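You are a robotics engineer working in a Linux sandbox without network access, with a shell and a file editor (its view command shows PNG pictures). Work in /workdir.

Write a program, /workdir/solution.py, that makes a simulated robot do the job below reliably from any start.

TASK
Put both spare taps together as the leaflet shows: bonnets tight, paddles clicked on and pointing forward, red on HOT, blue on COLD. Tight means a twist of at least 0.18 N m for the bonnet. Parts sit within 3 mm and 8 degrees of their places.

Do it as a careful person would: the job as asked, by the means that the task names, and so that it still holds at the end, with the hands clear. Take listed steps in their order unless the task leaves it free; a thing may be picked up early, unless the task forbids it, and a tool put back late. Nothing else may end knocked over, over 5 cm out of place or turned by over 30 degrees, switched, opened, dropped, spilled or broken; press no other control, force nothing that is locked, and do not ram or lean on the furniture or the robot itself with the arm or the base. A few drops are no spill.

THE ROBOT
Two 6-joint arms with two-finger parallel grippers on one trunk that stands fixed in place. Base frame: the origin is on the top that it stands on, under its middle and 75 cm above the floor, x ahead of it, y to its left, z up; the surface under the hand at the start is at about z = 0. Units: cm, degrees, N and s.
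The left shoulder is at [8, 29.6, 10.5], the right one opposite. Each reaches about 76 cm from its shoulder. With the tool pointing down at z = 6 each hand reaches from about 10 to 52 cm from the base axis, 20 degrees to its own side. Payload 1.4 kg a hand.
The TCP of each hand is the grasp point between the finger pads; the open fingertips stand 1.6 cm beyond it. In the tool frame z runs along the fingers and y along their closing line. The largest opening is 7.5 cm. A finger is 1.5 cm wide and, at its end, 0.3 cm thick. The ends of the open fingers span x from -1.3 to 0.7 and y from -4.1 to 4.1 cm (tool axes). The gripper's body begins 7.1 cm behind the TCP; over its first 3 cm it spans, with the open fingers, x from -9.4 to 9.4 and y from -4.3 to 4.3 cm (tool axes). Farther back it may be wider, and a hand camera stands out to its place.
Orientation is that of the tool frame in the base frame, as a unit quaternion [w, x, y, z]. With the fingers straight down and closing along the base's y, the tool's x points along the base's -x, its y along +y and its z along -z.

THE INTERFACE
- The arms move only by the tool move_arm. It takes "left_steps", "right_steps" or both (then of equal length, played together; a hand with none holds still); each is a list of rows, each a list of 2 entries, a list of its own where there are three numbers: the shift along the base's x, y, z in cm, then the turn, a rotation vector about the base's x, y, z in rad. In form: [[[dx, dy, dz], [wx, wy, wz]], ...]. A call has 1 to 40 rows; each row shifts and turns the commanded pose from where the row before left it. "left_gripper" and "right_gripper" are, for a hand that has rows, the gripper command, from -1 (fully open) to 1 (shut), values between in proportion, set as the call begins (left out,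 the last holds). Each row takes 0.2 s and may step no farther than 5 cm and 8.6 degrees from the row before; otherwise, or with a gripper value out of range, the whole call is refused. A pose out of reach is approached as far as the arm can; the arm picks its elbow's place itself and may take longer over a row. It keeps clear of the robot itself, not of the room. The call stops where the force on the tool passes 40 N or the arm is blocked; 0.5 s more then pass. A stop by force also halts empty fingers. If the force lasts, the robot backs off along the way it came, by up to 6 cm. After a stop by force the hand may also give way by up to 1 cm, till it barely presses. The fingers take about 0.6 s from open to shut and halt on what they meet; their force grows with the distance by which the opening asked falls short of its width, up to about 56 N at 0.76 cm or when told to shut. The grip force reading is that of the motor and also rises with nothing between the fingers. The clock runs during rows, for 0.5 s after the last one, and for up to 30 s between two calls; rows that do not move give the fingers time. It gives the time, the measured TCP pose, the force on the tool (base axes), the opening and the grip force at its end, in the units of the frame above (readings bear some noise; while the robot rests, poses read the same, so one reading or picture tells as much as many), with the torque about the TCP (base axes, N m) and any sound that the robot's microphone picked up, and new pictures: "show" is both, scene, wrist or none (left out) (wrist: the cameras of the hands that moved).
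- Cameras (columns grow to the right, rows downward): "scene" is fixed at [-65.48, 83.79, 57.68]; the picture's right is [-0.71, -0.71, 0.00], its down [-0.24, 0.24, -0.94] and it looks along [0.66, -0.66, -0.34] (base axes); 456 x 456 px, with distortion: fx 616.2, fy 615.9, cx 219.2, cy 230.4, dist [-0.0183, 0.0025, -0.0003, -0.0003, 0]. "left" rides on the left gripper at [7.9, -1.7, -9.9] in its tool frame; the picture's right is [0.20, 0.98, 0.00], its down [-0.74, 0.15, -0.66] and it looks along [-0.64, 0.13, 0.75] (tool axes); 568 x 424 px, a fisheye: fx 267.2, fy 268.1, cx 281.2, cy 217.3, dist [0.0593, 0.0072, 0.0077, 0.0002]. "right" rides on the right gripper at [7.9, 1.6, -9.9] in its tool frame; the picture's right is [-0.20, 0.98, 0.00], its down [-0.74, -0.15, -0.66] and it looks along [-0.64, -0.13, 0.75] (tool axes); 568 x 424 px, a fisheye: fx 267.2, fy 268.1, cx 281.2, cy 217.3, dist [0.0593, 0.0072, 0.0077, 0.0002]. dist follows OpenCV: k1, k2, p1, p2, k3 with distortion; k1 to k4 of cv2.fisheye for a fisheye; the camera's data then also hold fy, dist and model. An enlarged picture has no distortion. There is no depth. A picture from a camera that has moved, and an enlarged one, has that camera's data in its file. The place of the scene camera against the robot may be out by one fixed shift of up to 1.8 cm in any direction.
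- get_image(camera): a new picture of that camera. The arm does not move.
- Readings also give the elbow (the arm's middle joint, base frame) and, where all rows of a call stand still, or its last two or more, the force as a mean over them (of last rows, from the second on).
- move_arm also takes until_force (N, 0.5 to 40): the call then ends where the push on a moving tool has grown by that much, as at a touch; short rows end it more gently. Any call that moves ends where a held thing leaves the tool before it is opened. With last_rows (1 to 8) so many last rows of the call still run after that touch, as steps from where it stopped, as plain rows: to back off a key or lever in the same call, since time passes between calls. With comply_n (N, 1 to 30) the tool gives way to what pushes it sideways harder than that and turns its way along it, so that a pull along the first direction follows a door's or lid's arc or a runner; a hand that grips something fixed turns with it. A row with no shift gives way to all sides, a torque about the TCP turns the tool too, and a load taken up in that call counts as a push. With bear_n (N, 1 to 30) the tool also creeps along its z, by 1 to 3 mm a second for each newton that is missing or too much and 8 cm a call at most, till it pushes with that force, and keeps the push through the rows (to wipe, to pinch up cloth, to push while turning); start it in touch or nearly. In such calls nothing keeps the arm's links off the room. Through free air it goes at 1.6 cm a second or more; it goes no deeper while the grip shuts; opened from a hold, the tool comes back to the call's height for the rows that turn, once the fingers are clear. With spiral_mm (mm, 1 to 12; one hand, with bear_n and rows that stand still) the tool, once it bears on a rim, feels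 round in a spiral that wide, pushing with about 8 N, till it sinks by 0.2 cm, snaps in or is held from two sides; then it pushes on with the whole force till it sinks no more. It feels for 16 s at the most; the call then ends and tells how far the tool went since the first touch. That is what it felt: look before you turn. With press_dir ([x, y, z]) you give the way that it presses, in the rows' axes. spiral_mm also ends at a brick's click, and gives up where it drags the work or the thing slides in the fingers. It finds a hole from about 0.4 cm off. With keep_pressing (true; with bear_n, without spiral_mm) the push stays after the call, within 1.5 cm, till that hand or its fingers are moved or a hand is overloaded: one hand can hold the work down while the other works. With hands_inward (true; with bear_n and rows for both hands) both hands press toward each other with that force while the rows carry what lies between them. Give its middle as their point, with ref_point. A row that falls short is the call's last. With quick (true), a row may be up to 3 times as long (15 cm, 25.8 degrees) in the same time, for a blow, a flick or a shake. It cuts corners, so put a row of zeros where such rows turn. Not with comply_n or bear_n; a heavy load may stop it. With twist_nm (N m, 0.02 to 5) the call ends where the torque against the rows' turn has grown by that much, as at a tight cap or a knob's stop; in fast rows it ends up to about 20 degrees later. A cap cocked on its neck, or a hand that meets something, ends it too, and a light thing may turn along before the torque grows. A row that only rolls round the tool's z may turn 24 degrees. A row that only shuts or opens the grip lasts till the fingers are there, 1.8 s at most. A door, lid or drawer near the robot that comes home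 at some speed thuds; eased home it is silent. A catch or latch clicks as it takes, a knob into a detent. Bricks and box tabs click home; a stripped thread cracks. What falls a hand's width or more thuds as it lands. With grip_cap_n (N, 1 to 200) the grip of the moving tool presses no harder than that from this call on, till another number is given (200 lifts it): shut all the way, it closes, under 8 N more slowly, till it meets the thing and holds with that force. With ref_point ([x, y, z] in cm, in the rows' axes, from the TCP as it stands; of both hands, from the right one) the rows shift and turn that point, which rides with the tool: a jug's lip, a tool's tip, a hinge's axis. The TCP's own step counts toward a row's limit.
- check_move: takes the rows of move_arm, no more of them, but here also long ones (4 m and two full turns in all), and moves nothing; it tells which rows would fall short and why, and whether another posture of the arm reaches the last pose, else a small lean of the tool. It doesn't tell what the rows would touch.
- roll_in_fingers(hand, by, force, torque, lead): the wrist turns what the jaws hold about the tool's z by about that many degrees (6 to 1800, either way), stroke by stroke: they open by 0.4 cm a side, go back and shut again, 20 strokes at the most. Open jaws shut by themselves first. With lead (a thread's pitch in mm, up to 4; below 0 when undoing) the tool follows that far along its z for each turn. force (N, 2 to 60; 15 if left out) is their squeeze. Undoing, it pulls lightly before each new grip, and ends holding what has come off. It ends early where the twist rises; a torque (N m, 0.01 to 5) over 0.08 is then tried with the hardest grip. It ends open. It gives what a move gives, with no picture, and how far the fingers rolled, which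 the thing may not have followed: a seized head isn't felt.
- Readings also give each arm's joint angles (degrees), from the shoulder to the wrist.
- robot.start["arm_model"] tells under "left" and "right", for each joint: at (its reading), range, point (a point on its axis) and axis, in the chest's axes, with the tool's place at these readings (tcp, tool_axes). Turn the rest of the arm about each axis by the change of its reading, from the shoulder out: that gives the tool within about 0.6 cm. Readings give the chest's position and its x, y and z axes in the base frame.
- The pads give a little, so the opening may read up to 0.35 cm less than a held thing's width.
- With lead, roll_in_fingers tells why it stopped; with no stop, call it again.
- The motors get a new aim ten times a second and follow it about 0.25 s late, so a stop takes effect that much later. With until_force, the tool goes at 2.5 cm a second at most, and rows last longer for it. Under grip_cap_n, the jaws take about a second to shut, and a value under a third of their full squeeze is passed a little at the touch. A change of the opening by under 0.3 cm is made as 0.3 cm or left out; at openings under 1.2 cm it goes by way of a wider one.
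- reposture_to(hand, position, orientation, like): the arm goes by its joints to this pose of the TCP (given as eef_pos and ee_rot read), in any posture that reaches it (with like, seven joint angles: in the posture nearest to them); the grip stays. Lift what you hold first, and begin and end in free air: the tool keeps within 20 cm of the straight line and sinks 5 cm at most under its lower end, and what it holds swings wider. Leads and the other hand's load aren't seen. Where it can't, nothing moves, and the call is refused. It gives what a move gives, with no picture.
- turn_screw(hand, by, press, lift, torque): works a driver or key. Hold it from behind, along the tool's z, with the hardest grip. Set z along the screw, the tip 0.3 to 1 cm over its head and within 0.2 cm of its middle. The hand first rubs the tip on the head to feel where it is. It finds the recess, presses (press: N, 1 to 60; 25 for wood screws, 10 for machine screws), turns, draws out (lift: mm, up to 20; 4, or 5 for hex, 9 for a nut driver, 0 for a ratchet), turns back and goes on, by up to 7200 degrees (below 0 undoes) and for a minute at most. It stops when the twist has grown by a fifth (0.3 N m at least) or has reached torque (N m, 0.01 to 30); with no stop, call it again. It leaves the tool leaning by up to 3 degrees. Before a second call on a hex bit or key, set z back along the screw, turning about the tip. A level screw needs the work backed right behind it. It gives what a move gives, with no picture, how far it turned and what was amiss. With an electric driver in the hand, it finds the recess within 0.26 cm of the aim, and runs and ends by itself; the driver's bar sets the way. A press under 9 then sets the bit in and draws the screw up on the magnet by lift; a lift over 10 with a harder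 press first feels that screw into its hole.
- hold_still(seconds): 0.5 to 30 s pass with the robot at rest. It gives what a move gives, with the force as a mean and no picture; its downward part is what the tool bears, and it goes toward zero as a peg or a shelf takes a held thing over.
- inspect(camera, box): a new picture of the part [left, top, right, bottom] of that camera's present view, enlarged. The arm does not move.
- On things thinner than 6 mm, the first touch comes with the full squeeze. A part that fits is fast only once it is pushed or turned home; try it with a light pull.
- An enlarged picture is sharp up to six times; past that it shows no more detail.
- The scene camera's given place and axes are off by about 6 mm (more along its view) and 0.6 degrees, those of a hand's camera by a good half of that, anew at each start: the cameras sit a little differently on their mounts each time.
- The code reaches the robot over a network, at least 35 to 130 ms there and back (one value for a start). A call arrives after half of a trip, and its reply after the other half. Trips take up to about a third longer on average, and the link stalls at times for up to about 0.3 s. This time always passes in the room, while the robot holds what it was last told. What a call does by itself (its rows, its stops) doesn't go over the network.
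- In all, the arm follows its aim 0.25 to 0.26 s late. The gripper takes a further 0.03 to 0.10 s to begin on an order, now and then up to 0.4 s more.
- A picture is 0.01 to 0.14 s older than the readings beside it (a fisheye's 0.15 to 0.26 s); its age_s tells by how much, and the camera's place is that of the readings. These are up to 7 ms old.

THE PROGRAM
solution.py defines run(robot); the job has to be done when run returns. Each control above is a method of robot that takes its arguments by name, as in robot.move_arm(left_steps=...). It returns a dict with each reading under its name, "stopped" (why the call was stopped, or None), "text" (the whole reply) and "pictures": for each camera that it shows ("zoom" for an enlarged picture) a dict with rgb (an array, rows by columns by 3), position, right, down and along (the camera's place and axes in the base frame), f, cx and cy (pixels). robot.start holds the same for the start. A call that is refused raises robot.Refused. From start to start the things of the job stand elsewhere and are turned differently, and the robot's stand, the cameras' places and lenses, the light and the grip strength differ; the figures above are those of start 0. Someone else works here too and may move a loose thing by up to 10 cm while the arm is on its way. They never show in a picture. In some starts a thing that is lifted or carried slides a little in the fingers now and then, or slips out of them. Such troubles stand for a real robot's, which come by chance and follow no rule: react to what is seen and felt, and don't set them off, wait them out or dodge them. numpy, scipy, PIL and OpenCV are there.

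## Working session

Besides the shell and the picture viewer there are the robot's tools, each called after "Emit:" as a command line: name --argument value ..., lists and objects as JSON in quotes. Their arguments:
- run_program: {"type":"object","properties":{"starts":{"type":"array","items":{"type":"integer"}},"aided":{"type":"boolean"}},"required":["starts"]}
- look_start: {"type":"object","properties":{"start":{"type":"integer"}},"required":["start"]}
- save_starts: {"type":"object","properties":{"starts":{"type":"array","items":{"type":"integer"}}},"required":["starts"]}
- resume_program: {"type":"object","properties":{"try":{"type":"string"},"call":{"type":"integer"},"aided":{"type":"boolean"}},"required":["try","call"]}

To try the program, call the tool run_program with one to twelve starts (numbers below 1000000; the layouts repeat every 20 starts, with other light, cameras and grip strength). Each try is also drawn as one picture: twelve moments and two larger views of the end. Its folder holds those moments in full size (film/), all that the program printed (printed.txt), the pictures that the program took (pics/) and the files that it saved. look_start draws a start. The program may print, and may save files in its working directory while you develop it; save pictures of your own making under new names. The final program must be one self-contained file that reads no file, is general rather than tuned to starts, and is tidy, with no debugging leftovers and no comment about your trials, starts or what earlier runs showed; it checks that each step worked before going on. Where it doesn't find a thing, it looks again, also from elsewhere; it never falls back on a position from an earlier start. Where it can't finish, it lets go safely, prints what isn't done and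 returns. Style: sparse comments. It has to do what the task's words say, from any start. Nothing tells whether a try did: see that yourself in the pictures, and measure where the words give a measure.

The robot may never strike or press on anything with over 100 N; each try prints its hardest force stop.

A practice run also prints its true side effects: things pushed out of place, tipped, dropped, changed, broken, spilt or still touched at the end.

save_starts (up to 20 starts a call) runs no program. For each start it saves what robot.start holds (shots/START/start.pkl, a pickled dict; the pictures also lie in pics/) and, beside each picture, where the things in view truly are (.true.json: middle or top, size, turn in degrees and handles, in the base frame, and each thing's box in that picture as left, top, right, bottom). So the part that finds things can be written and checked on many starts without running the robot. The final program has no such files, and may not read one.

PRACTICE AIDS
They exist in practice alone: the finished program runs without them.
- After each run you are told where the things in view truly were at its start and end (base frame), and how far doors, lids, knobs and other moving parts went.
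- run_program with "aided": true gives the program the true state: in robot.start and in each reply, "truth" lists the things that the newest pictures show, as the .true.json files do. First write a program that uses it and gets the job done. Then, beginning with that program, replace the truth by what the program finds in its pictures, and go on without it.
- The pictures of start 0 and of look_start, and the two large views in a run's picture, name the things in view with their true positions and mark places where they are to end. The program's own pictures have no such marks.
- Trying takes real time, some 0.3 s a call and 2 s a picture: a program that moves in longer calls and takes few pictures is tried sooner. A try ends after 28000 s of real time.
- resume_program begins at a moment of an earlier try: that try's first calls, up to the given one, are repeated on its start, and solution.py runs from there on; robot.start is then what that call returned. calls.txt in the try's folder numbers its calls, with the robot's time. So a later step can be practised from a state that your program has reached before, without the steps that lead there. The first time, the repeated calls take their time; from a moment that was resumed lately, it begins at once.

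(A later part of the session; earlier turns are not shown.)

```bash
cd /workdir && sed -n 1,420p src/h_job.py
```

```text
# ---------------------------------------------------------------- looking round

FRAMES = ([88, 2, 296, 210], [272, 2, 480, 210], [180, 150, 388, 358])


class Explorer:
    """Moves the arms about, keeps them calibrated, and finds the parts."""

    def __init__(self, robot):
        self.link = Link(robot)
        self.arms = [Arm(self.link, name) for name in ("right", "left")]
        self.calibration = Calibration(self.arms)
        self.scene = Scene(self.calibration)
        self.router = Router(self.scene)
        self.sightings = {arm: 0 for arm in self.arms}
        self.sweeps = 0
        self.lost = None  # where a part that has gone missing was last

    def perch(self, arm, swing, radius=21.0, z=16.0, roll=0):
        """An upright pose, swung by so many degrees toward the other arm."""
        return arm.unpolar(np.r_[-arm.side * swing * DEG, radius, z, roll * DEG, 0, 0, 0])

    def park(self, arm):
        goal = self.perch(arm, -22, z=14.5)
        if norm(arm.pose[:3, 3] - goal[:3, 3]) > 3:
            arm.move(self.router.route(arm, goal, arm.opening))

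    def travel(self, arm, goal, opening=None):
        for other in self.arms:
            if other is not arm:
                self.park(other)
        arm.move(self.router.route(arm, goal, max(arm.opening, opening or 0)), rest=2, opening=opening)

    def rise(self, arm, by=HOVER):
        arm.move(arm.line(self.scene.above(arm, arm.pose, by)))

    def learn(self, arm):
        """Corrects the arm's model by a look at the board."""
        self.calibration.forget_nudge(arm)
        view, landmarks = arm.look(), self.scene.landmarks()
        blocks = arm.load
        see = functools.partial(self.calibration.see_board, arm, view, landmarks, blocks)
        if any(self.sightings.values()):
            settled = self.sightings[arm] > 1
            fitted = (settled and see()) or see(swivel(view, landmarks, self.scene.board, 22 if settled else 45, blocks))
        else:
            match, guess = find_labels(view, (28, -5), (12, 35))
            if match < 0.5:
                return False
            self.calibration.place = np.r_[guess[:2, 3], heading(guess[:3, 0])]
            fitted = see(guess)
        self.sightings[arm] += fitted
        self.follow_holder(view, blocks)
        return fitted

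    def follow_holder(self, view, blocks):
        """Finds the holder anew if its labels are not where they were."""
        labels, holder = Shape([LABELS]), self.scene.holder
        agreement = view.agreement(labels, holder, blocks + self.scene.blocks()[1:])
        if len(agreement) > 90 and agreement.mean() < 0.3:
            match, guess = find_labels(view, holder[:2, 3], (12, 12))
            if match > 0.5:
                T = fit([view], labels, guess, [0.5, 0.5, 0.001, 0.001, 0.001, 0.05], (6, 4, 3, 2), blocks)[0]
                self.scene.holder_on_board = inv(self.scene.board) @ T

    def check_camera(self, arm):
        """Finds how the camera sits on the hand, with the table behind the open fingers."""
        for swing in (-10, 10, -25, 25):
            arm.move(arm.arc(arm.pose, self.perch(arm, swing, z=14.5)), rest=2, opening=7.5)
            views = [arm.look()] + [arm.zoom(apply(arm.pose, (0, s * 3.75, 0.3)), 2.4) for s in (1, -1)]
            if self.calibration.see_fingers(arm, views) > 0.4:
                return
        raise Trouble(f"the {arm.name} camera does not show the fingers")

    def find_board(self):
        for arm in self.arms:
            for swing in (45, 20, 65, -5, -25):
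                arm.move(arm.arc(arm.pose, self.perch(arm, swing)), rest=2)
                if self.learn(arm):
                    return
            arm.move(arm.arc(arm.pose, self.perch(arm, -10, z=14.5)))
        raise Trouble("the tap holder is nowhere to be seen")

    def calibrate(self):
        if not any(self.sightings.values()):
            for arm in self.arms:
                self.check_camera(arm)
            self.find_board()
        for arm in self.arms:
            x, y, _ = apply(self.scene.holder, (-3.5, 0, 0))
            point = np.array([x, np.clip(y, arm.base[1] - 26, arm.base[1] + 26), 0])
            for roll in (0, 35, -35, 15, -15, 50, -50):
                goal = self.router.lookout(arm, point, roll * DEG) if self.sightings[arm] < 3 else None
                if goal is not None:
                    self.travel(arm, goal)
                    self.learn(arm)
        self.calibration.fix_board()

    def sweep(self, cells, least):
        """Yields enlarged views till they have covered the cells, as far as the cameras can."""
        options, roll = [], (0, 30, -30, 55, -55)[self.sweeps % 5]
        self.sweeps += 1
        perches = [(swing, 20.5, 16) for swing in range(-45, 91, 15)] + [(swing, 28, 14.5) for swing in range(-45, 76, 15)]
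        for arm, perch in itertools.product(self.arms, perches):
            T = self.perch(arm, *perch, roll)
            if arm.reaches(T) and self.scene.room(arm, T, self.scene.obstacles(), finger_sweep(0.0, 7.5)) > 1:
                view = View(arm.lens, T @ arm.mount(), placed(T, hand_solids(7.5)))
                uv = view.project(cells)
                shown = ~hidden(cells, view.eye, view.blocks + self.scene.blocks(), 0.4)
                options.append((arm, T, [shown & np.all((uv > np.add(f[:2], 12)) & (uv < np.subtract(f[2:], 12)), 1) for f in FRAMES]))
        unseen, chosen = np.ones(len(cells), bool), []
        while options:
            arm, T, covers = max(options, key=lambda option: (np.any(option[2], 0) & unseen).sum())
            frames = [f for f, cover in zip(FRAMES, covers) if (cover & unseen).sum() >= least]
            if not frames:
                break
            chosen.append((arm, T, frames))
            unseen &= ~np.any(covers, 0)
        chosen.sort(key=lambda c: (-c[0].side, c[0].polar(c[1])[0]))
        for arm, T, frames in chosen:
            self.travel(arm, T, 7.5)
            self.learn(arm)
            for frame in frames:
                yield arm.enlarge(frame)

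    def zone(self, beyond=0):
        """Points a little above the board and the table round it."""
        x, y = np.meshgrid(np.arange(-15 - beyond, 13.5, 1.5), np.arange(-33 - beyond, 41 + beyond, 1.5))
        cells = apply(self.scene.board, np.c_[x.ravel(), y.ravel(), np.zeros(x.size)])
        cells[:, 2] = self.scene.floor(cells) + 0.8
        return cells[~self.scene.on_robot(cells) & ((cells[:, 2] < PLATE_TOP) | (beyond > 0))]

    def survey(self, cells, least, wanted=None, count=0):
        """Maps the parts among the cells, or stops when it knows of so many of a wanted kind."""
        for view in self.sweep(cells, least):
            for thing in sight(view, self.scene, wanted):
                self.scene.enter(thing, close=False)
            if wanted and len(self.scene.likeliest(wanted, count)) == count:
                return

    def glance(self, arm, point):
        """Brings the map up to date round a point below the hand."""
        view = arm.zoom(point, 5.5)
        view.blocks += arm.load
        for thing in sight(view, self.scene):
            if thing.score > thing.kind.least + 0.05:
                former = [relocate(view, self.scene, t, 0.6) for t in self.scene.things if t.same(thing)]
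                self.scene.enter(strongest([thing, *former]), close=True)

    def relocate(self, arm, thing, reach):
        """Measures a part below the hand anew. One that has gone is struck off the map."""
        seen = relocate(arm.zoom(thing.middle, thing.kind.radius + reach + 0.6), self.scene, thing, reach)
        if seen is None:
            self.scene.things.remove(thing)
            self.scene.ghosts.append(thing)
            self.lost = thing.middle
            raise Trouble(f"the {thing.kind.name} is not where it was")
        thing.T = seen.T


# ---------------------------------------------------------------- the job

class Job(Explorer):
    def __init__(self, robot):
        super().__init__(robot)
        self.tight = set()
        self.disturbed = set()  # taps from which a part has been lifted again
        self.setbacks, self.patience = 0, 50

    def lacking(self, kind):
        taps = {"red paddle": ["HOT"], "blue paddle": ["COLD"]}.get(kind.name, TAPS)
        return [name for name in taps if kind not in self.scene.fitted[name]]

    def due(self):
        return next(filter(self.lacking, KINDS.values()), None)

    def plan(self, kind, source=None):
        return Plan(self.scene, self.arms, kind, self.lacking(kind), source, self.setbacks)

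    def choose(self, things, arm=None):
        plans = [(self.plan(thing.kind, thing), thing) for thing in things]
        try:
            return simplest(lambda relays: [plan.pickup(arm, thing, relays) for plan, thing in plans])
        except Trouble:
            for thing in things:
                thing.misses += 2
            raise

    def take(self, kind):
        """Picks up the part of a kind that is easiest to get onto a tap."""
        _, arm, G, _, _, thing = self.choose(self.scene.likeliest(kind, len(self.lacking(kind))))
        self.travel(arm, self.scene.above(arm, G), kind.gape)
        self.learn(arm)
        self.glance(arm, thing.middle)
        thing = next(filter(thing.same, self.scene.things), None)
        if thing is None:
            raise Trouble(f"what looked like a {kind.name} is something else")
        self.relocate(arm, thing, 0.5)
        _, _, G, held, _, _ = self.choose([thing], arm)
        if np.abs(gap(arm.pose, self.scene.above(arm, G)) * [1, 1, 1, 8, 8, 8]).max() > 1:
            self.travel(arm, self.scene.above(arm, G))
            self.learn(arm)
        grasp = inv(thing.T) @ G
        thing.misses += 1
        arm.move(between(arm.pose, shifted(G, LOW_HOVER * UP)) + [shifted(G, 2 * UP)])
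        self.relocate(arm, thing, 0.4)
        self.grasp(arm, thing.T @ grasp, held)
        self.scene.things.remove(thing)
        self.lift(arm)

    def grasp(self, arm, G, held):
        """Lowers the open fingers round a part and shuts them."""
        kind = held.kind
        if arm.lower([shifted(G, 1.3 * UP), G], 5) > 0.45:
            raise Trouble(f"something is in the way of the fingers at the {kind.name}")
        arm.settle(G, 0.12)
        arm.close(kind.force)
        if not arm.grips(kind):
            raise Trouble(f"the fingers missed the {kind.name}")
        arm.held = Thing(kind, shifted(held.T, gap(arm.pose, G)[:3] * [1, 0, 1]))

    def lift(self, arm):
        find_held(arm.eye_load(), arm, lifted=False)
        self.rise(arm)

    def put_down(self, step):
        arm, kind, T = step.arm, step.held.kind, step.G @ step.held.T
        spot = self.scene.grounded(apply(T, kind.middle))
        self.travel(arm, self.scene.above(arm, step.G))
        self.learn(arm)
        self.glance(arm, spot)
        if any(norm((t.middle - spot)[:2]) < t.kind.radius / 2 + kind.radius + 0.5 for t in self.scene.things):
            raise Trouble(f"the place for the {kind.name} is taken")
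        find_held(arm.eye_load(), arm, lifted=True)
        G = T @ inv(arm.held.T)
        if not arm.grips(kind) or arm.lower([shifted(G, 3 * UP), shifted(G, 0.8 * UP), shifted(G, -0.15 * UP)], 3) > 1.5:
            raise Trouble(f"the {kind.name} could not be put down")
        arm.open(kind.gape)
        self.scene.enter(Thing(kind, kind.settled(T[:3, :3], spot), evidence=200), close=True)
        self.rise(arm)

    def set_aside(self, arm):
        plan = Plan(self.scene, self.arms, arm.held.kind, TAPS, setbacks=self.setbacks)
        self.put_down(simplest(lambda relays: [plan.putdown(arm, arm.held, -1)]))

    def sight_tap(self, arm, name, tap):
        """Measures the held part and the tap below it in one view. Gives the tap's pose."""
        kind = arm.held.kind
        low, high = apply(tap, 5.8 * UP), apply(arm.pose @ arm.held.T, kind.middle * [1, 1, 2])
        view = arm.zoom((low + high) / 2, 0.36 * norm(high - low) + 1.6)
        if not (arm.grips(kind) and find_held(view, arm, lifted=True)):
            arm.held.misses += 2
            raise Trouble(f"the {kind.name} does not sit in the fingers as it should")
        tap = find_tap(view, self.scene, name, shifted(tap, -tap[2, 3] * UP), arm.load)
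        if tap is None:
            raise Trouble(f"the {name} tap is not to be seen")
        return tap

    def insert(self, step):
        """Brings the held part over its tap, by sight, lowers it till it is guided, and lets go."""
        arm, kind, name = step.arm, step.held.kind, step.tap
        turned = (inv(self.scene.tap(name)) @ step.G @ step.held.T)[:3, :3]
        # The camera is unsure of a spring's distance, so further tries go a little nearer and farther.
        aside = (0, 0.15, -0.15)[arm.held.misses % 3 * kind.shape.wiry] * tool_turn(yaw_of(step.G))[:, 0]

        def over(height):
            return shifted(tap @ pose(turned, height * UP) @ inv(arm.held.T), aside)

        def guided():
            T = inv(tap) @ arm.pose @ arm.held.T
            return T[2, 3] < kind.guided and (kind.shape.wiry or angle(T[:3, 2], UP) < 9 * DEG)

        tap, self.link.snapped = self.scene.tap(name), False
        start = over(kind.entry + 0.7)
        self.travel(arm, self.scene.above(arm, start, 1.2) if kind.round else shifted(start, 3.0 * arm.side * start[:3, 1]))
        self.learn(arm)
        tap = self.sight_tap(arm, name, self.scene.tap(name))
        if name in self.disturbed:
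            self.audit(arm, name, tap)
        self.disturbed.add(name)
        arm.move(arm.line(over(kind.entry + 0.45)) + [over(kind.aim)])
        arm.settle(over(kind.aim))
        for tolerance in (0.055, 0.07, 0.085, 0.1) if kind.round else ():
            tap = self.sight_tap(arm, name, tap)
            miss = gap(over(kind.aim) @ arm.held.T, arm.pose @ arm.held.T)
            if norm(miss[:2]) < tolerance and norm(miss[3:5]) < 2 * DEG:
                break
            arm.move(arm.line(over(kind.aim)))
        goal = over(kind.release)
        arm.lower([over(kind.aim - 0.25), shifted(goal, max(0, RIM + 0.15 - apply(goal, FINGERTIP)[:, 2].min()) * UP)])
        if kind.firm and arm.held.misses and not guided():
            arm.play([], rest=3, bear_n=8, spiral_mm=3.5, press_dir=[0, 0, -1])
        if not (find_held(arm.eye_load(), arm, lifted=True, blocks=self.scene.mouth(name, tap)) and guided()):
            arm.held.misses += 1
            raise Trouble(f"the {kind.name} did not go onto the {name} tap")
        if not kind.round:
            self.click(arm)
        self.lost = tap[:3, 3]
        arm.open(kind.gape)
        self.rise(arm, max(2.5, kind.entry + 0.5 - kind.release))
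        if not self.check_tap(arm if abs(pitch_of(arm.pose)) < 25 * DEG else self.visit(name, kind.gape), kind, name):
            raise Trouble(f"the {kind.name} is not on the {name} tap")

    def audit(self, arm, name, tap):
        """Makes sure that the part last fitted to a tap has not come off with another."""
        fitted = self.scene.fitted[name]
        self.disturbed.discard(name)
        if not fitted or fitted[-1].shape is BONNET:
            return
        kind = fitted.pop()
        top = apply(tap, min(kind.seat + kind.height, 8.0) * UP)
        view = arm.zoom(top, kind.radius + 1.4)
        view.blocks += arm.load
        if not (hidden(top[None], view.eye, view.blocks, 0.2)[0] or find_on_tap(view, self.scene, kind, name, tap)):
            self.lost = tap[:3, 3]
            raise Trouble(f"the {kind.name} has come off the {name} tap")
        fitted.append(kind)

    def click(self, arm):
        """Presses a paddle till it is heard to snap on."""
        for force in (20, 26, 32):
            arm.move([shifted(arm.pose, -d * UP) for d in np.arange(0.3, 2.5, 0.3)], rest=0, until_force=force)
            if self.link.snapped:
                return
        arm.held.misses += 1
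        raise Trouble("the paddle did not click on")

    def check_tap(self, arm, kind, name):
        """Looks for a part on the tap below the hand. Books it if it sits well, else takes it off again."""
        tap = self.scene.tap(name)
        view = arm.zoom(apply(tap, (-kind.middle[0], 0, 7.8 + (not kind.round))), kind.radius + 1.4)
        found = find_tap(view, self.scene, name, tap, placed(self.scene.seat(kind, name, kind.release), kind.shape.solids))
        tap = found if found is not None and kind.round else tap
        seen = find_on_tap(view, self.scene, kind, name, tap)
        if seen is None:
            return False
        self.lost = None
        low = (inv(tap) @ seen.T)[2, 3] < (kind.seat + 1.2 if kind.shape is CUP else kind.guided)
        if low and angle(seen.T[:3, 2], UP) < (10 if kind.firm else 16) * DEG and (kind.round or self.link.snapped):
            self.scene.fitted[name].append(kind)
            self.disturbed.discard(name)
            return True
        self.disturbed.add(name)
        R = tool_turn(yaw_of(arm.pose))
        G = pose(R, apply(seen.T, kind.grips[0] * UP) - 1.15 * R[:, 2])
        G = shifted(G, max(0, RIM + 0.15 - apply(G, FINGERTIP)[:, 2].min()) * UP)
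        self.lost = tap[:3, 3]
        self.grasp(arm, G, Thing(kind, pose(align(R.T @ seen.T[:3, 2], R.T @ seen.T[:3, 2] * [1, 0, 1])) @ inv(G) @ seen.T))
        self.lost, arm.held.misses = None, 3
        self.lift(arm)
        return True

    def visit(self, name, gape, roll=0.0):
        """Brings the nearer hand over a tap. Gives its arm."""
        foot = self.scene.tap(name)[:3, 3]
        arm = min(self.arms, key=lambda arm: norm(foot - arm.base))
        self.travel(arm, self.scene.above(arm, pose(tool_turn(heading(foot - arm.base) + roll), foot + 10.5 * UP), 2.0), gape)
        self.learn(arm)
        return arm

    def screw(self, name):
        """Turns a bonnet down its thread, stroke by stroke, and tightens it."""
        kind, gape = KINDS["bonnet"], 4.8
        arm = self.visit(name, gape, 100 * DEG)
        swing = heading(self.scene.tap(name)[:3, 3] - arm.base)

        def measure():
            return find_bonnet(arm.zoom(apply(tap, 7.4 * UP), 2.9), name, tap)

        def grasp(roll):
            return pose(tool_turn(swing + roll * DEG), apply(tap, (height + 2.6) * UP))

        def stroke(degrees, step, sink=0.0):
            n = int(abs(degrees) / step) + 1
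            return [shifted(about(tap, -degrees * t * DEG * UP) @ arm.pose, -sink * t * UP) for t in np.arange(1, n + 1) / n]

        tap = self.scene.tap(name)
        tap, height = measure()
        arm.lower([shifted(grasp(100), 1.8 * UP), grasp(100)], 6)
        for _ in range(9):
            tap, height = measure()
            arm.settle(grasp(100), 0.08)
            arm.close(kind.force)
            if not arm.grips(kind):
                raise Trouble(f"the fingers missed the {name} bonnet")
            if height > 6.62:
                stopped = arm.move(stroke(200, 7), rest=0, bear_n=6, twist_nm=0.25)["stopped"]
            else:
                stopped = arm.move(stroke(200, 7, 0.16), rest=0, twist_nm=0.15)["stopped"]
            arm.open(gape)
            arm.move(arm.arc(arm.pose, grasp(40 if stopped else 100)))
            if stopped:
                break
        else:
            raise Trouble(f"the {name} bonnet does not run home")
        tap, height = measure()
        arm.settle(grasp(40), 0.08)
        arm.close(45)
        if height > kind.seat + 0.2:
            arm.move(stroke(-60, 7))
            raise Trouble(f"the {name} bonnet binds above its seat")
        stops = []
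        while len(stops) < 3 and sum(stops) < 2:
            stops.append(bool(arm.move(stroke(45, 2.5), rest=0, twist_nm=0.45)["stopped"]))
        arm.open(gape)
        self.rise(arm, 3.5)
        if not all(stops[-2:]):
            raise Trouble(f"the {name} bonnet is not tight yet")
        self.tight.add(name)

    def search(self, kind):
        """Looks for a missing part round where it was last; if none is left on the map, all over."""
        taps, cells = self.lacking(kind), self.zone(9)
        lost, self.lost = self.lost, None
        if len(self.scene.likeliest(kind, 2)) >= len(taps):
            return
        if lost is not None:
            for name in taps:
                if norm((self.scene.tap(name)[:3, 3] - lost)[:2]) < 4 and self.check_tap(self.visit(name, kind.gape), kind, name):
```

```bash
cd /workdir && sed -n 420,510p src/h_job.py && cat src/d_arm.py
```

```text
                if norm((self.scene.tap(name)[:3, 3] - lost)[:2]) < 4 and self.check_tap(self.visit(name, kind.gape), kind, name):
                    return
            self.survey(cells[norm((cells - lost)[:, :2]) < 15], 5, kind, len(taps))
        if not self.scene.likeliest(kind, 1):
            self.survey(cells, 4, kind, 1)
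        if not self.scene.likeliest(kind, 1):
            if not any(self.check_tap(self.visit(name, kind.gape), kind, name) for name in taps):
                self.scene.ghosts = []
                for thing in self.scene.things:
                    thing.misses = 0
                raise Trouble(f"no {kind.name} is to be had")

    def fit(self):
        """Gets one more part onto a tap."""
        kind, done = self.due(), len(self.scene.built())
        for _ in range(14):
            arm = next((arm for arm in self.arms if arm.held), None)
            if arm and (arm.held.kind is not kind or arm.held.misses > 2):
                self.set_aside(arm)
            elif arm:
                plan = self.plan(kind)
                step = simplest(lambda relays: [plan.onward(arm, arm.held, relays if relays < 3 else -1)])
                (self.insert if step.tap else self.put_down)(step)
            elif self.lost is not None or not self.scene.likeliest(kind, 1):
                self.search(kind)
            else:
                self.take(kind)
            if len(self.scene.built()) > done:
                return
        raise Trouble(f"the {kind.name} does not get to a tap")

    def recover(self):
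        """Frees the hands after a step went wrong. A part that is still held stays so."""
        for arm in self.arms:
            if arm.held:
                arm.play([], rest=5)
                if not arm.grips(arm.held.kind):
                    self.lost, arm.held = arm.pose[:3, 3], None
            if arm.shut and not arm.held:
                arm.open(arm.opening + 1.3)
            if arm.pose[2, 3] < 12:
                arm.play(arm.rows(arm.line(self.scene.above(arm, arm.pose))))

    def insist(self, action, *arguments):
        for self.setbacks in range(max(min(self.patience, 16), 4)):
            try:
                if self.setbacks:
                    self.recover()
                return action(*arguments)
            except Trouble as trouble:
                self.patience -= 1
                print(f"{trouble}; trying again")
        raise Trouble("too many setbacks")

    def assemble(self):
        self.insist(self.calibrate)
        self.insist(self.survey, self.zone(), 8)
        while self.due() and self.patience > 0:
            self.insist(self.fit)
            for name in TAPS:
                if KINDS["bonnet"] in self.scene.fitted[name] and name not in self.tight:
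                    self.insist(self.screw, name)

    def leave(self):
        """Puts down whatever is still held and takes the hands away."""
        self.recover()
        for arm in self.arms:
            if arm.held:
                self.set_aside(arm)
            self.park(arm)

    def undone(self):
        missing = [f"{kind.name} on {name}" for kind in KINDS.values() for name in self.lacking(kind)]
        return missing + [f"bonnet tight on {name}" for name in TAPS if name not in self.tight]


def run(robot):
    job = Job(robot)
    for stage in (job.assemble, functools.partial(job.insist, job.leave)):
        try:
            stage()
        except Trouble as trouble:
            print(f"giving up: {trouble}")
    print("not done: " + ", ".join(job.undone()) if job.undone() else "both taps are put together")

# ---------------------------------------------------------------- arms

JOINTS = [0, 1, 3, 4, 5, 6]
UPPER, FORE, WRIST = 26.41, 25.22, (-4.4, 0, -16.63)
# An arm's unknowns: joint offsets, their slopes, sag at shoulder and elbow, the camera's mount,
# a shift in the base's axes, one in the tool's, and a nudge of the tool that holds only near one posture.
ARM_DOUBT = np.r_[np.full(6, 2.0 * DEG), np.full(6, 0.007), 0.1 * DEG, 0.3 * DEG,
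                  0.4, 0.4, 0.6, np.full(3, 0.4 * DEG), np.full(3, 3.0), 0.2, 0.05, 0.05,
                  np.full(3, 0.1), np.full(3, 0.3 * DEG)]
MOUNT, LOCAL = np.s_[14:20], np.s_[26:32]


def tool_turn(yaw, pitch=0.0):
    """Fingers down, their backs toward yaw; a positive pitch lowers the camera's side."""
    return turn(yaw * UP) @ turn([0, -pitch, 0]) @ DOWN


def yaw_of(T):
    return wrap(heading(T[:3, 1]) - np.pi / 2)


def pitch_of(T):
    fingers = T[:3, 2] @ tool_turn(yaw_of(T))
    return np.arctan2(-fingers[0], fingers[2])


class Arm:
    """One arm: its joint model, corrected by the unknowns x, and its moves in true coordinates."""

    def __init__(self, link, name):
        self.link, self.name, self.side = link, name, SIDE[name]
        model, chest = link.last["arm_model"][name], np.array(link.last["chest position"])
        self.at = np.array(model["at"])[JOINTS] * DEG
        self.range = np.array(model["range"])[JOINTS] * DEG
        self.points = np.array(model["point"])[JOINTS] + chest
        self.axes = unit(np.array(model["axis"])[JOINTS])
        self.tool = pose(turn(rotvec(np.array(model["tool_axes"]).T)), model["tcp"] + chest)
        self.base = self.points[0] * [1, 1, 0]
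        along = unit([-0.6435, 0.1315 * self.side, 0.754])
        down = unit(np.cross(along, [0.2003 * self.side, 0.9797, 0]))
        self.drawn_mount = pose(np.array([np.cross(down, along), down, along]).T, (7.9, -1.645 * self.side, -9.95))
        self.lens = link.last["pictures"][name]
        self.x = np.zeros(len(ARM_DOUBT))
        self.x[13] = 0.3 * DEG
        self.held = None  # a Thing, in the tool's axes
        self.shut = False

    def chain(self, q):
        T, axes, points = np.eye(4), [], []
        for a, p, d in zip(self.axes, self.points, q - self.at):
            axes.append(T[:3, :3] @ a)
            points.append(T[:3, :3] @ p + T[:3, 3])
            R = turn(a * d)
            T = T @ pose(R, p - R @ p)
        return T @ self.tool, np.array(axes), np.array(points)

    def true_joints(self, q, x):
        T, axes, points = self.chain(q)
        masses = np.array([1.2, 1.0, 0.5, 0.8])
        middles = np.array([points[1:3].mean(0), points[2:4].mean(0), points[4], apply(T, (0, 0, -10))])
        load = [masses[j - 1:] @ np.cross(middles[j - 1:] - points[j], -0.0981 * UP) @ axes[j] for j in (1, 2)]
        sag = np.r_[0, x[12] * (load[0] - 5), x[13] * (load[1] - 4.5), 0, 0, 0]
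        return q + x[:6] + x[6:12] * (q - [0.5, 0.2, 1.6, 1.2, 1.57, 0.3]) + sag

    def true_pose(self, q, read, x=None):
        x = self.x if x is None else x
        T = self.chain(self.true_joints(q, x))[0] @ inv(self.chain(q)[0]) @ read
        return nudged(shifted(T, x[20:23] + T[:3, :3] @ x[23:26]), x[LOCAL])

    def mount(self, x=None):
        return nudged(self.drawn_mount, (self.x if x is None else x)[MOUNT])

    def angles(self, T):
        """The joint angles of the drawn arm for a pose; beyond its reach, the elbow's is out of range."""
        wrist = apply(T, WRIST) - self.base
        swing = heading(wrist)
        R = turn(-swing * UP) @ T[:3, :3]
        pitch, aside = np.arctan2(-R[0, 2], -R[2, 2]), np.arcsin(np.clip(R[1, 2], -1, 1))
        roll = heading((turn([0, pitch, 0]) @ turn([aside, 0, 0])).T @ -R[:, 0])
        r = np.hypot(*wrist[:2]) + 7.4 * np.sin(pitch) - 2.0
        z = wrist[2] + 7.4 * np.cos(pitch) - self.points[1, 2]
        bend = (r * r + z * z - UPPER ** 2 - FORE ** 2) / (2 * UPPER * FORE)
        elbow = np.arccos(max(bend, -1)) if bend < 0.97 else -1.0
        shoulder = np.arctan2(r, z) - np.arctan2(FORE * np.sin(elbow), UPPER + FORE * np.cos(elbow))
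        elbow += 13.74 * DEG
        return np.array([-self.side * swing, shoulder, elbow, pitch - shoulder - elbow + np.pi,
                         np.pi / 2 + self.side * aside, self.side * roll])

    def within(self, q, margin):
        return bool(np.all((q > self.range[:, 0] + margin) & (q < self.range[:, 1] - margin)))

    def reaches(self, T, margin=2.5 * DEG):
        return self.within(self.angles(shifted(T, -self.x[20:23])) - self.x[:6], margin)

    def solve(self, T):
        """The joint readings at which the tool truly stands at T."""
        T = nudged(T, -self.x[LOCAL])
        wanted = self.angles(shifted(T, -self.x[20:23] - T[:3, :3] @ self.x[23:26]))
        q = wanted - self.x[:6]
        for _ in range(3):
            q = q + wanted - self.angles(self.chain(self.true_joints(q, self.x))[0])
        if not self.within(q, -DEG):
            raise Trouble(f"the {self.name} arm cannot reach {np.round(T[:3, 3], 1)}")
        return q

    def reading(self, key):
        return self.link.last[f"{self.name}_{key}"]

    @property
    def joints(self):
        return np.array(self.reading("joint angles"))[JOINTS] * DEG

    @property
    def read_pose(self):
        return pose(Rotation.from_quat(np.roll(self.reading("ee_rot"), -1)).as_matrix(), self.reading("eef_pos"))

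    @property
    def pose(self):
        return self.true_pose(self.joints, self.read_pose)

    @property
    def opening(self):
        return self.reading("opening")

    def command(self, T):
        """The pose to ask for so that the tool truly stands at T."""
        return self.chain(self.solve(T))[0]

    def steps(self, commands):
        pairs = zip([self.read_pose] + commands, commands)
        return [(b[:3, 3] - a[:3, 3], rotvec(b[:3, :3] @ a[:3, :3].T)) for a, b in pairs]

    def rows(self, path):
        rows = []
        for shift, spin in self.steps([self.command(T) for T in path]):
            n = int(max(norm(shift) / 4.5, norm(spin) / (8.3 * DEG))) + 1
            rows += [[(shift / n).tolist(), (spin / n).tolist()]] * n
        return rows

    def spares_itself(self, path):
        """Asks the robot whether a path, and the room round its end, is clear of its own body."""
        if min(self.polar(T)[1] for T in path) > 20:
            return True
        end = shifted(path[-1], -self.x[20:23])
        inward = unit((self.base - end[:3, 3]) * [1, 1, 0])
        around = [shifted(end, 0.7 * (inward + s * np.cross(UP, inward))) for s in (1, -1)]
        commands = [self.command(T) for T in path[::-1][::len(path) // 30 + 1][::-1]] + around
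        rows = [[shift.tolist(), spin.tolist()] for shift, spin in self.steps(commands)]
        return "body" not in self.link.call("check_move", **{f"{self.name}_steps": rows})["text"]

    def play(self, rows, opening=None, rest=0, **options):
        rows = rows + [[[0, 0, 0], [0, 0, 0]]] * rest
        if opening is not None:
            self.shut = opening == 0
            options[f"{self.name}_gripper"] = float(np.clip(1 - opening / 3.75, -1, 1))
        for i in range(0, len(rows), 40):
            reply = self.link.call("move_arm", **{f"{self.name}_steps": rows[i:i + 40]}, **options)
            if reply["stopped"]:
                break
        return reply

    def line(self, goal):
        return between(self.pose, goal)

    def polar(self, T):
        """A pose as swing, radius and height about the arm's base, yaw against the swing, and lean."""
        p = T[:3, 3] - self.base
        lean = rotvec(T[:3, :3] @ tool_turn(yaw_of(T)).T) @ turn(yaw_of(T) * UP)
        return np.r_[heading(p), np.hypot(*p[:2]), p[2], wrap(yaw_of(T) - heading(p)), lean]

    def unpolar(self, c):
        R = turn((c[0] + c[3]) * UP) @ turn(c[4:]) @ DOWN
        return pose(R, self.base + [c[1] * np.cos(c[0]), c[1] * np.sin(c[0]), c[2]])

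    def arc(self, start, goal):
        a, b = self.polar(start), self.polar(goal)
        d = b - a
        span = np.hypot(norm(d[1:3]), d[0] * max(a[1], b[1]))
        n = int(max(span / 2.2, (abs(d[0] + d[3]) + norm(d[4:])) / (5.2 * DEG))) + 1
        return [self.unpolar(a + d * t * t * (3 - 2 * t)) for t in np.arange(1, n + 1) / n]

    def move(self, path, rest=1, **options):
        reply = self.play(self.rows(path), rest=rest, **options)
        if reply["stopped"]:
            if "asked" not in reply["stopped"]:
                raise Trouble(reply["stopped"].split(";")[0])
        elif "bear_n" not in options and norm(self.pose[:3, 3] - path[-1][:3, 3]) > 2.0:
            raise Trouble(f"the {self.name} arm fell short")
        return reply

    def settle(self, goal, within=0.07):
        """Steps toward a pose till the fingertips rest there."""
        for _ in range(2):
            miss = gap(goal, self.pose)
            if norm(miss[:2]) < within and abs(miss[2]) < 2 * within and norm(miss[3:]) < 0.8 * DEG:
                break
            self.move(self.line(goal))

    def lower(self, path, force=4):
        """Follows a path downward till something lastingly resists. Gives the height left to go."""
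        for attempt in range(3):
            z = self.pose[2, 3]
            reply = self.move([T for T in path[:-1] if T[2, 3] < z] + path[-1:], rest=0, until_force=force)
            left = self.pose[2, 3] - path[-1][2, 3]
            if not reply["stopped"] or left < 0.45 or (attempt and z - self.pose[2, 3] < 0.15):
                break
        return left

    def close(self, force):
        self.play([], opening=0, rest=8, grip_cap_n=force)

    def open(self, opening):
        self.play([], opening=opening, rest=4)
        self.held = None

    def grips(self, kind):
        return 0.62 * kind.width - 0.1 < self.opening < kind.width + 0.3

    def view(self, picture):
        return View(picture, self.pose @ self.mount(), placed(self.pose, hand_solids(self.opening)))

    @property
    def load(self):
        return placed(self.pose, self.held.solids) if self.held else []

    def look(self):
        return self.view(self.link.call("get_image", camera=self.name)["pictures"][self.name])

    def enlarge(self, frame):
        return self.view(self.link.call("inspect", camera=self.name, box=frame)["pictures"]["zoom"])

    def zoom(self, point, radius):
        """An enlarged view of what lies within a radius of a point."""
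        wide = self.view(self.lens)
        half = min(max(44.0, radius * wide.scale(point)), 110.0)
        u, v = np.clip(wide.project(point), half, wide.size - half)
        return self.enlarge([int(u - half), int(v - half), int(u + half), int(v + half)])

    def eye_load(self):
        return self.zoom(apply(self.pose, self.held.middle), self.held.kind.radius + 0.9)


class Link:
    """The robot with its latest readings."""

    def __init__(self, robot):
        self.robot, self.last = robot, dict(robot.start)
        self.snapped = False  # whether a paddle has been heard to snap on and not to pop off again

    def call(self, name, **arguments):
        try:
            reply = getattr(self.robot, name)(**arguments)
        except self.robot.Refused as refusal:
            raise Trouble(f"{name} was refused: {refusal}") from None
        if name != "check_move":
            self.last.update(reply)
        heard = str(reply.get("heard"))
        if "snap" in heard or "pop" in heard:
            self.snapped = "pop" not in heard
        return reply


class Calibration:
    """A Kalman filter over both arms' unknowns and the board's place (x, y, yaw)."""

    def __init__(self, arms):
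        self.arms = arms
        self.place = np.zeros(3)
        self.P = np.diag(np.r_[ARM_DOUBT, ARM_DOUBT, 3.0, 3.0, 0.2] ** 2)
        for arm in arms:
            self.trust_fingertips(arm)

    @property
    def board(self):
        return pose(turn(self.place[2] * UP), (*self.place[:2], 0))

    def fix_board(self):
        """From now on the board stays where it is reckoned to be, and the arms' unknowns take up the rest."""
        self.P = self.P - self.P[:, -3:] @ np.linalg.solve(self.P[-3:, -3:], self.P[-3:])

    def forget_nudge(self, arm):
        local = self.span(arm)[LOCAL]
        arm.x[LOCAL] = self.P[local] = self.P[:, local] = 0
        self.P[local, local] = ARM_DOUBT[LOCAL] ** 2

    def span(self, arm):
        n = len(ARM_DOUBT)
        return np.r_[np.arange(n) + n * self.arms.index(arm), np.arange(3) + 2 * n]

    def linearize(self, arm, model):
        x = np.r_[arm.x, self.place]
        T = model(x)
        H = np.zeros((6, len(self.P)))
        H[:, self.span(arm)] = np.array([gap(T, model(x + d * 1e-5)) for d in np.eye(len(x))]).T / 1e-5
        return T, H

    def update(self, H, miss, info, slack=(0,) * 6):
        info = np.linalg.solve(np.eye(6) + info * np.square(slack), info)
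        gain = self.P @ H.T @ np.linalg.solve(np.eye(6) + info @ H @ self.P @ H.T, info)
        step = gain @ miss
        self.P = self.P - gain @ H @ self.P
        self.P = (self.P + self.P.T) / 2
        for arm in self.arms:
            arm.x = arm.x + step[self.span(arm)[:-3]]
        self.place = self.place + step[-3:]

    def trust_fingertips(self, arm):
        """In the middle of an arm's reach its fingertips lie near where they are read."""
        q = arm.solve(arm.unpolar(np.r_[-arm.side * 15 * DEG, 25, 5, 0, 0, 0, 0]))
        read = arm.chain(q)[0]
        T, H = self.linearize(arm, lambda x: arm.true_pose(q, read, x[:-3]))
        self.update(H, gap(T, read), np.diag([8.0, 8.0, 8.0, 0, 0, 0]))

    def see_fingers(self, arm, views):
        """Finds the camera's mount from the outline of the open fingers."""
        _, H = self.linearize(arm, lambda x: inv(arm.mount(x[:-3])))
        shape, T = finger_outline(arm.opening), np.eye(4)
        for view in views:
            view.T, view.blocks = arm.mount(), []
        wide, *close = views
        tries = [shifted(T, d * unit(-wide.eye)) for d in (-0.8, -0.4, 0, 0.4, 0.8)]
        (shift, _), T = max(((wide.slide(shape, t, 24), t) for t in tries), key=lambda pair: pair[0][1])
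        aim = wide.ray(wide.project(T[:3, 3]) + shift)
        T = pose(p=wide.eye + aim * norm(T[:3, 3] - wide.eye))
        spread = ARM_DOUBT[MOUNT] * [2, 2, 2, 1, 1, 1]
        T, info = fit([wide], shape, T, spread, (8, 5, 3, 2), prior=np.eye(4))
        if close:
            T, info = fit(close, shape, T, spread, (12, 8, 5, 4), prior=np.eye(4))
        support = min(view.support(shape, T, sigma=1.5) for view in close or [wide])
        if support > 0.4:
            self.update(H, gap(np.eye(4), T), info, np.r_[np.full(3, 0.01), np.full(3, 0.3 * DEG)])
        return support

    def see_board(self, arm, view, shape, blocks=(), guess=None):
        """Fits the board's landmarks in a wide view and learns from them. Tells whether they fitted."""
        q, read = arm.joints, arm.read_pose

        def model(x):
            board = pose(turn(x[-1] * UP), (x[-3], x[-2], 0))
            return inv(arm.true_pose(q, read, x[:-3]) @ arm.mount(x[:-3])) @ board

        expected, H = self.linearize(arm, model)
        expected = view.T @ expected
        start = expected if guess is None else guess
        T, info = fit([view], shape, start, 4 * H @ self.P @ H.T, (12, 10, 8, 6, 4, 3, 2, 2), blocks, expected)
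        agreement = view.agreement(shape, T, blocks)
        if len(agreement) < 25 or agreement.mean() < 0.55:
            return False
        self.update(H, gap(expected, T), info)
        view.T = arm.pose @ arm.mount()
        return True
```

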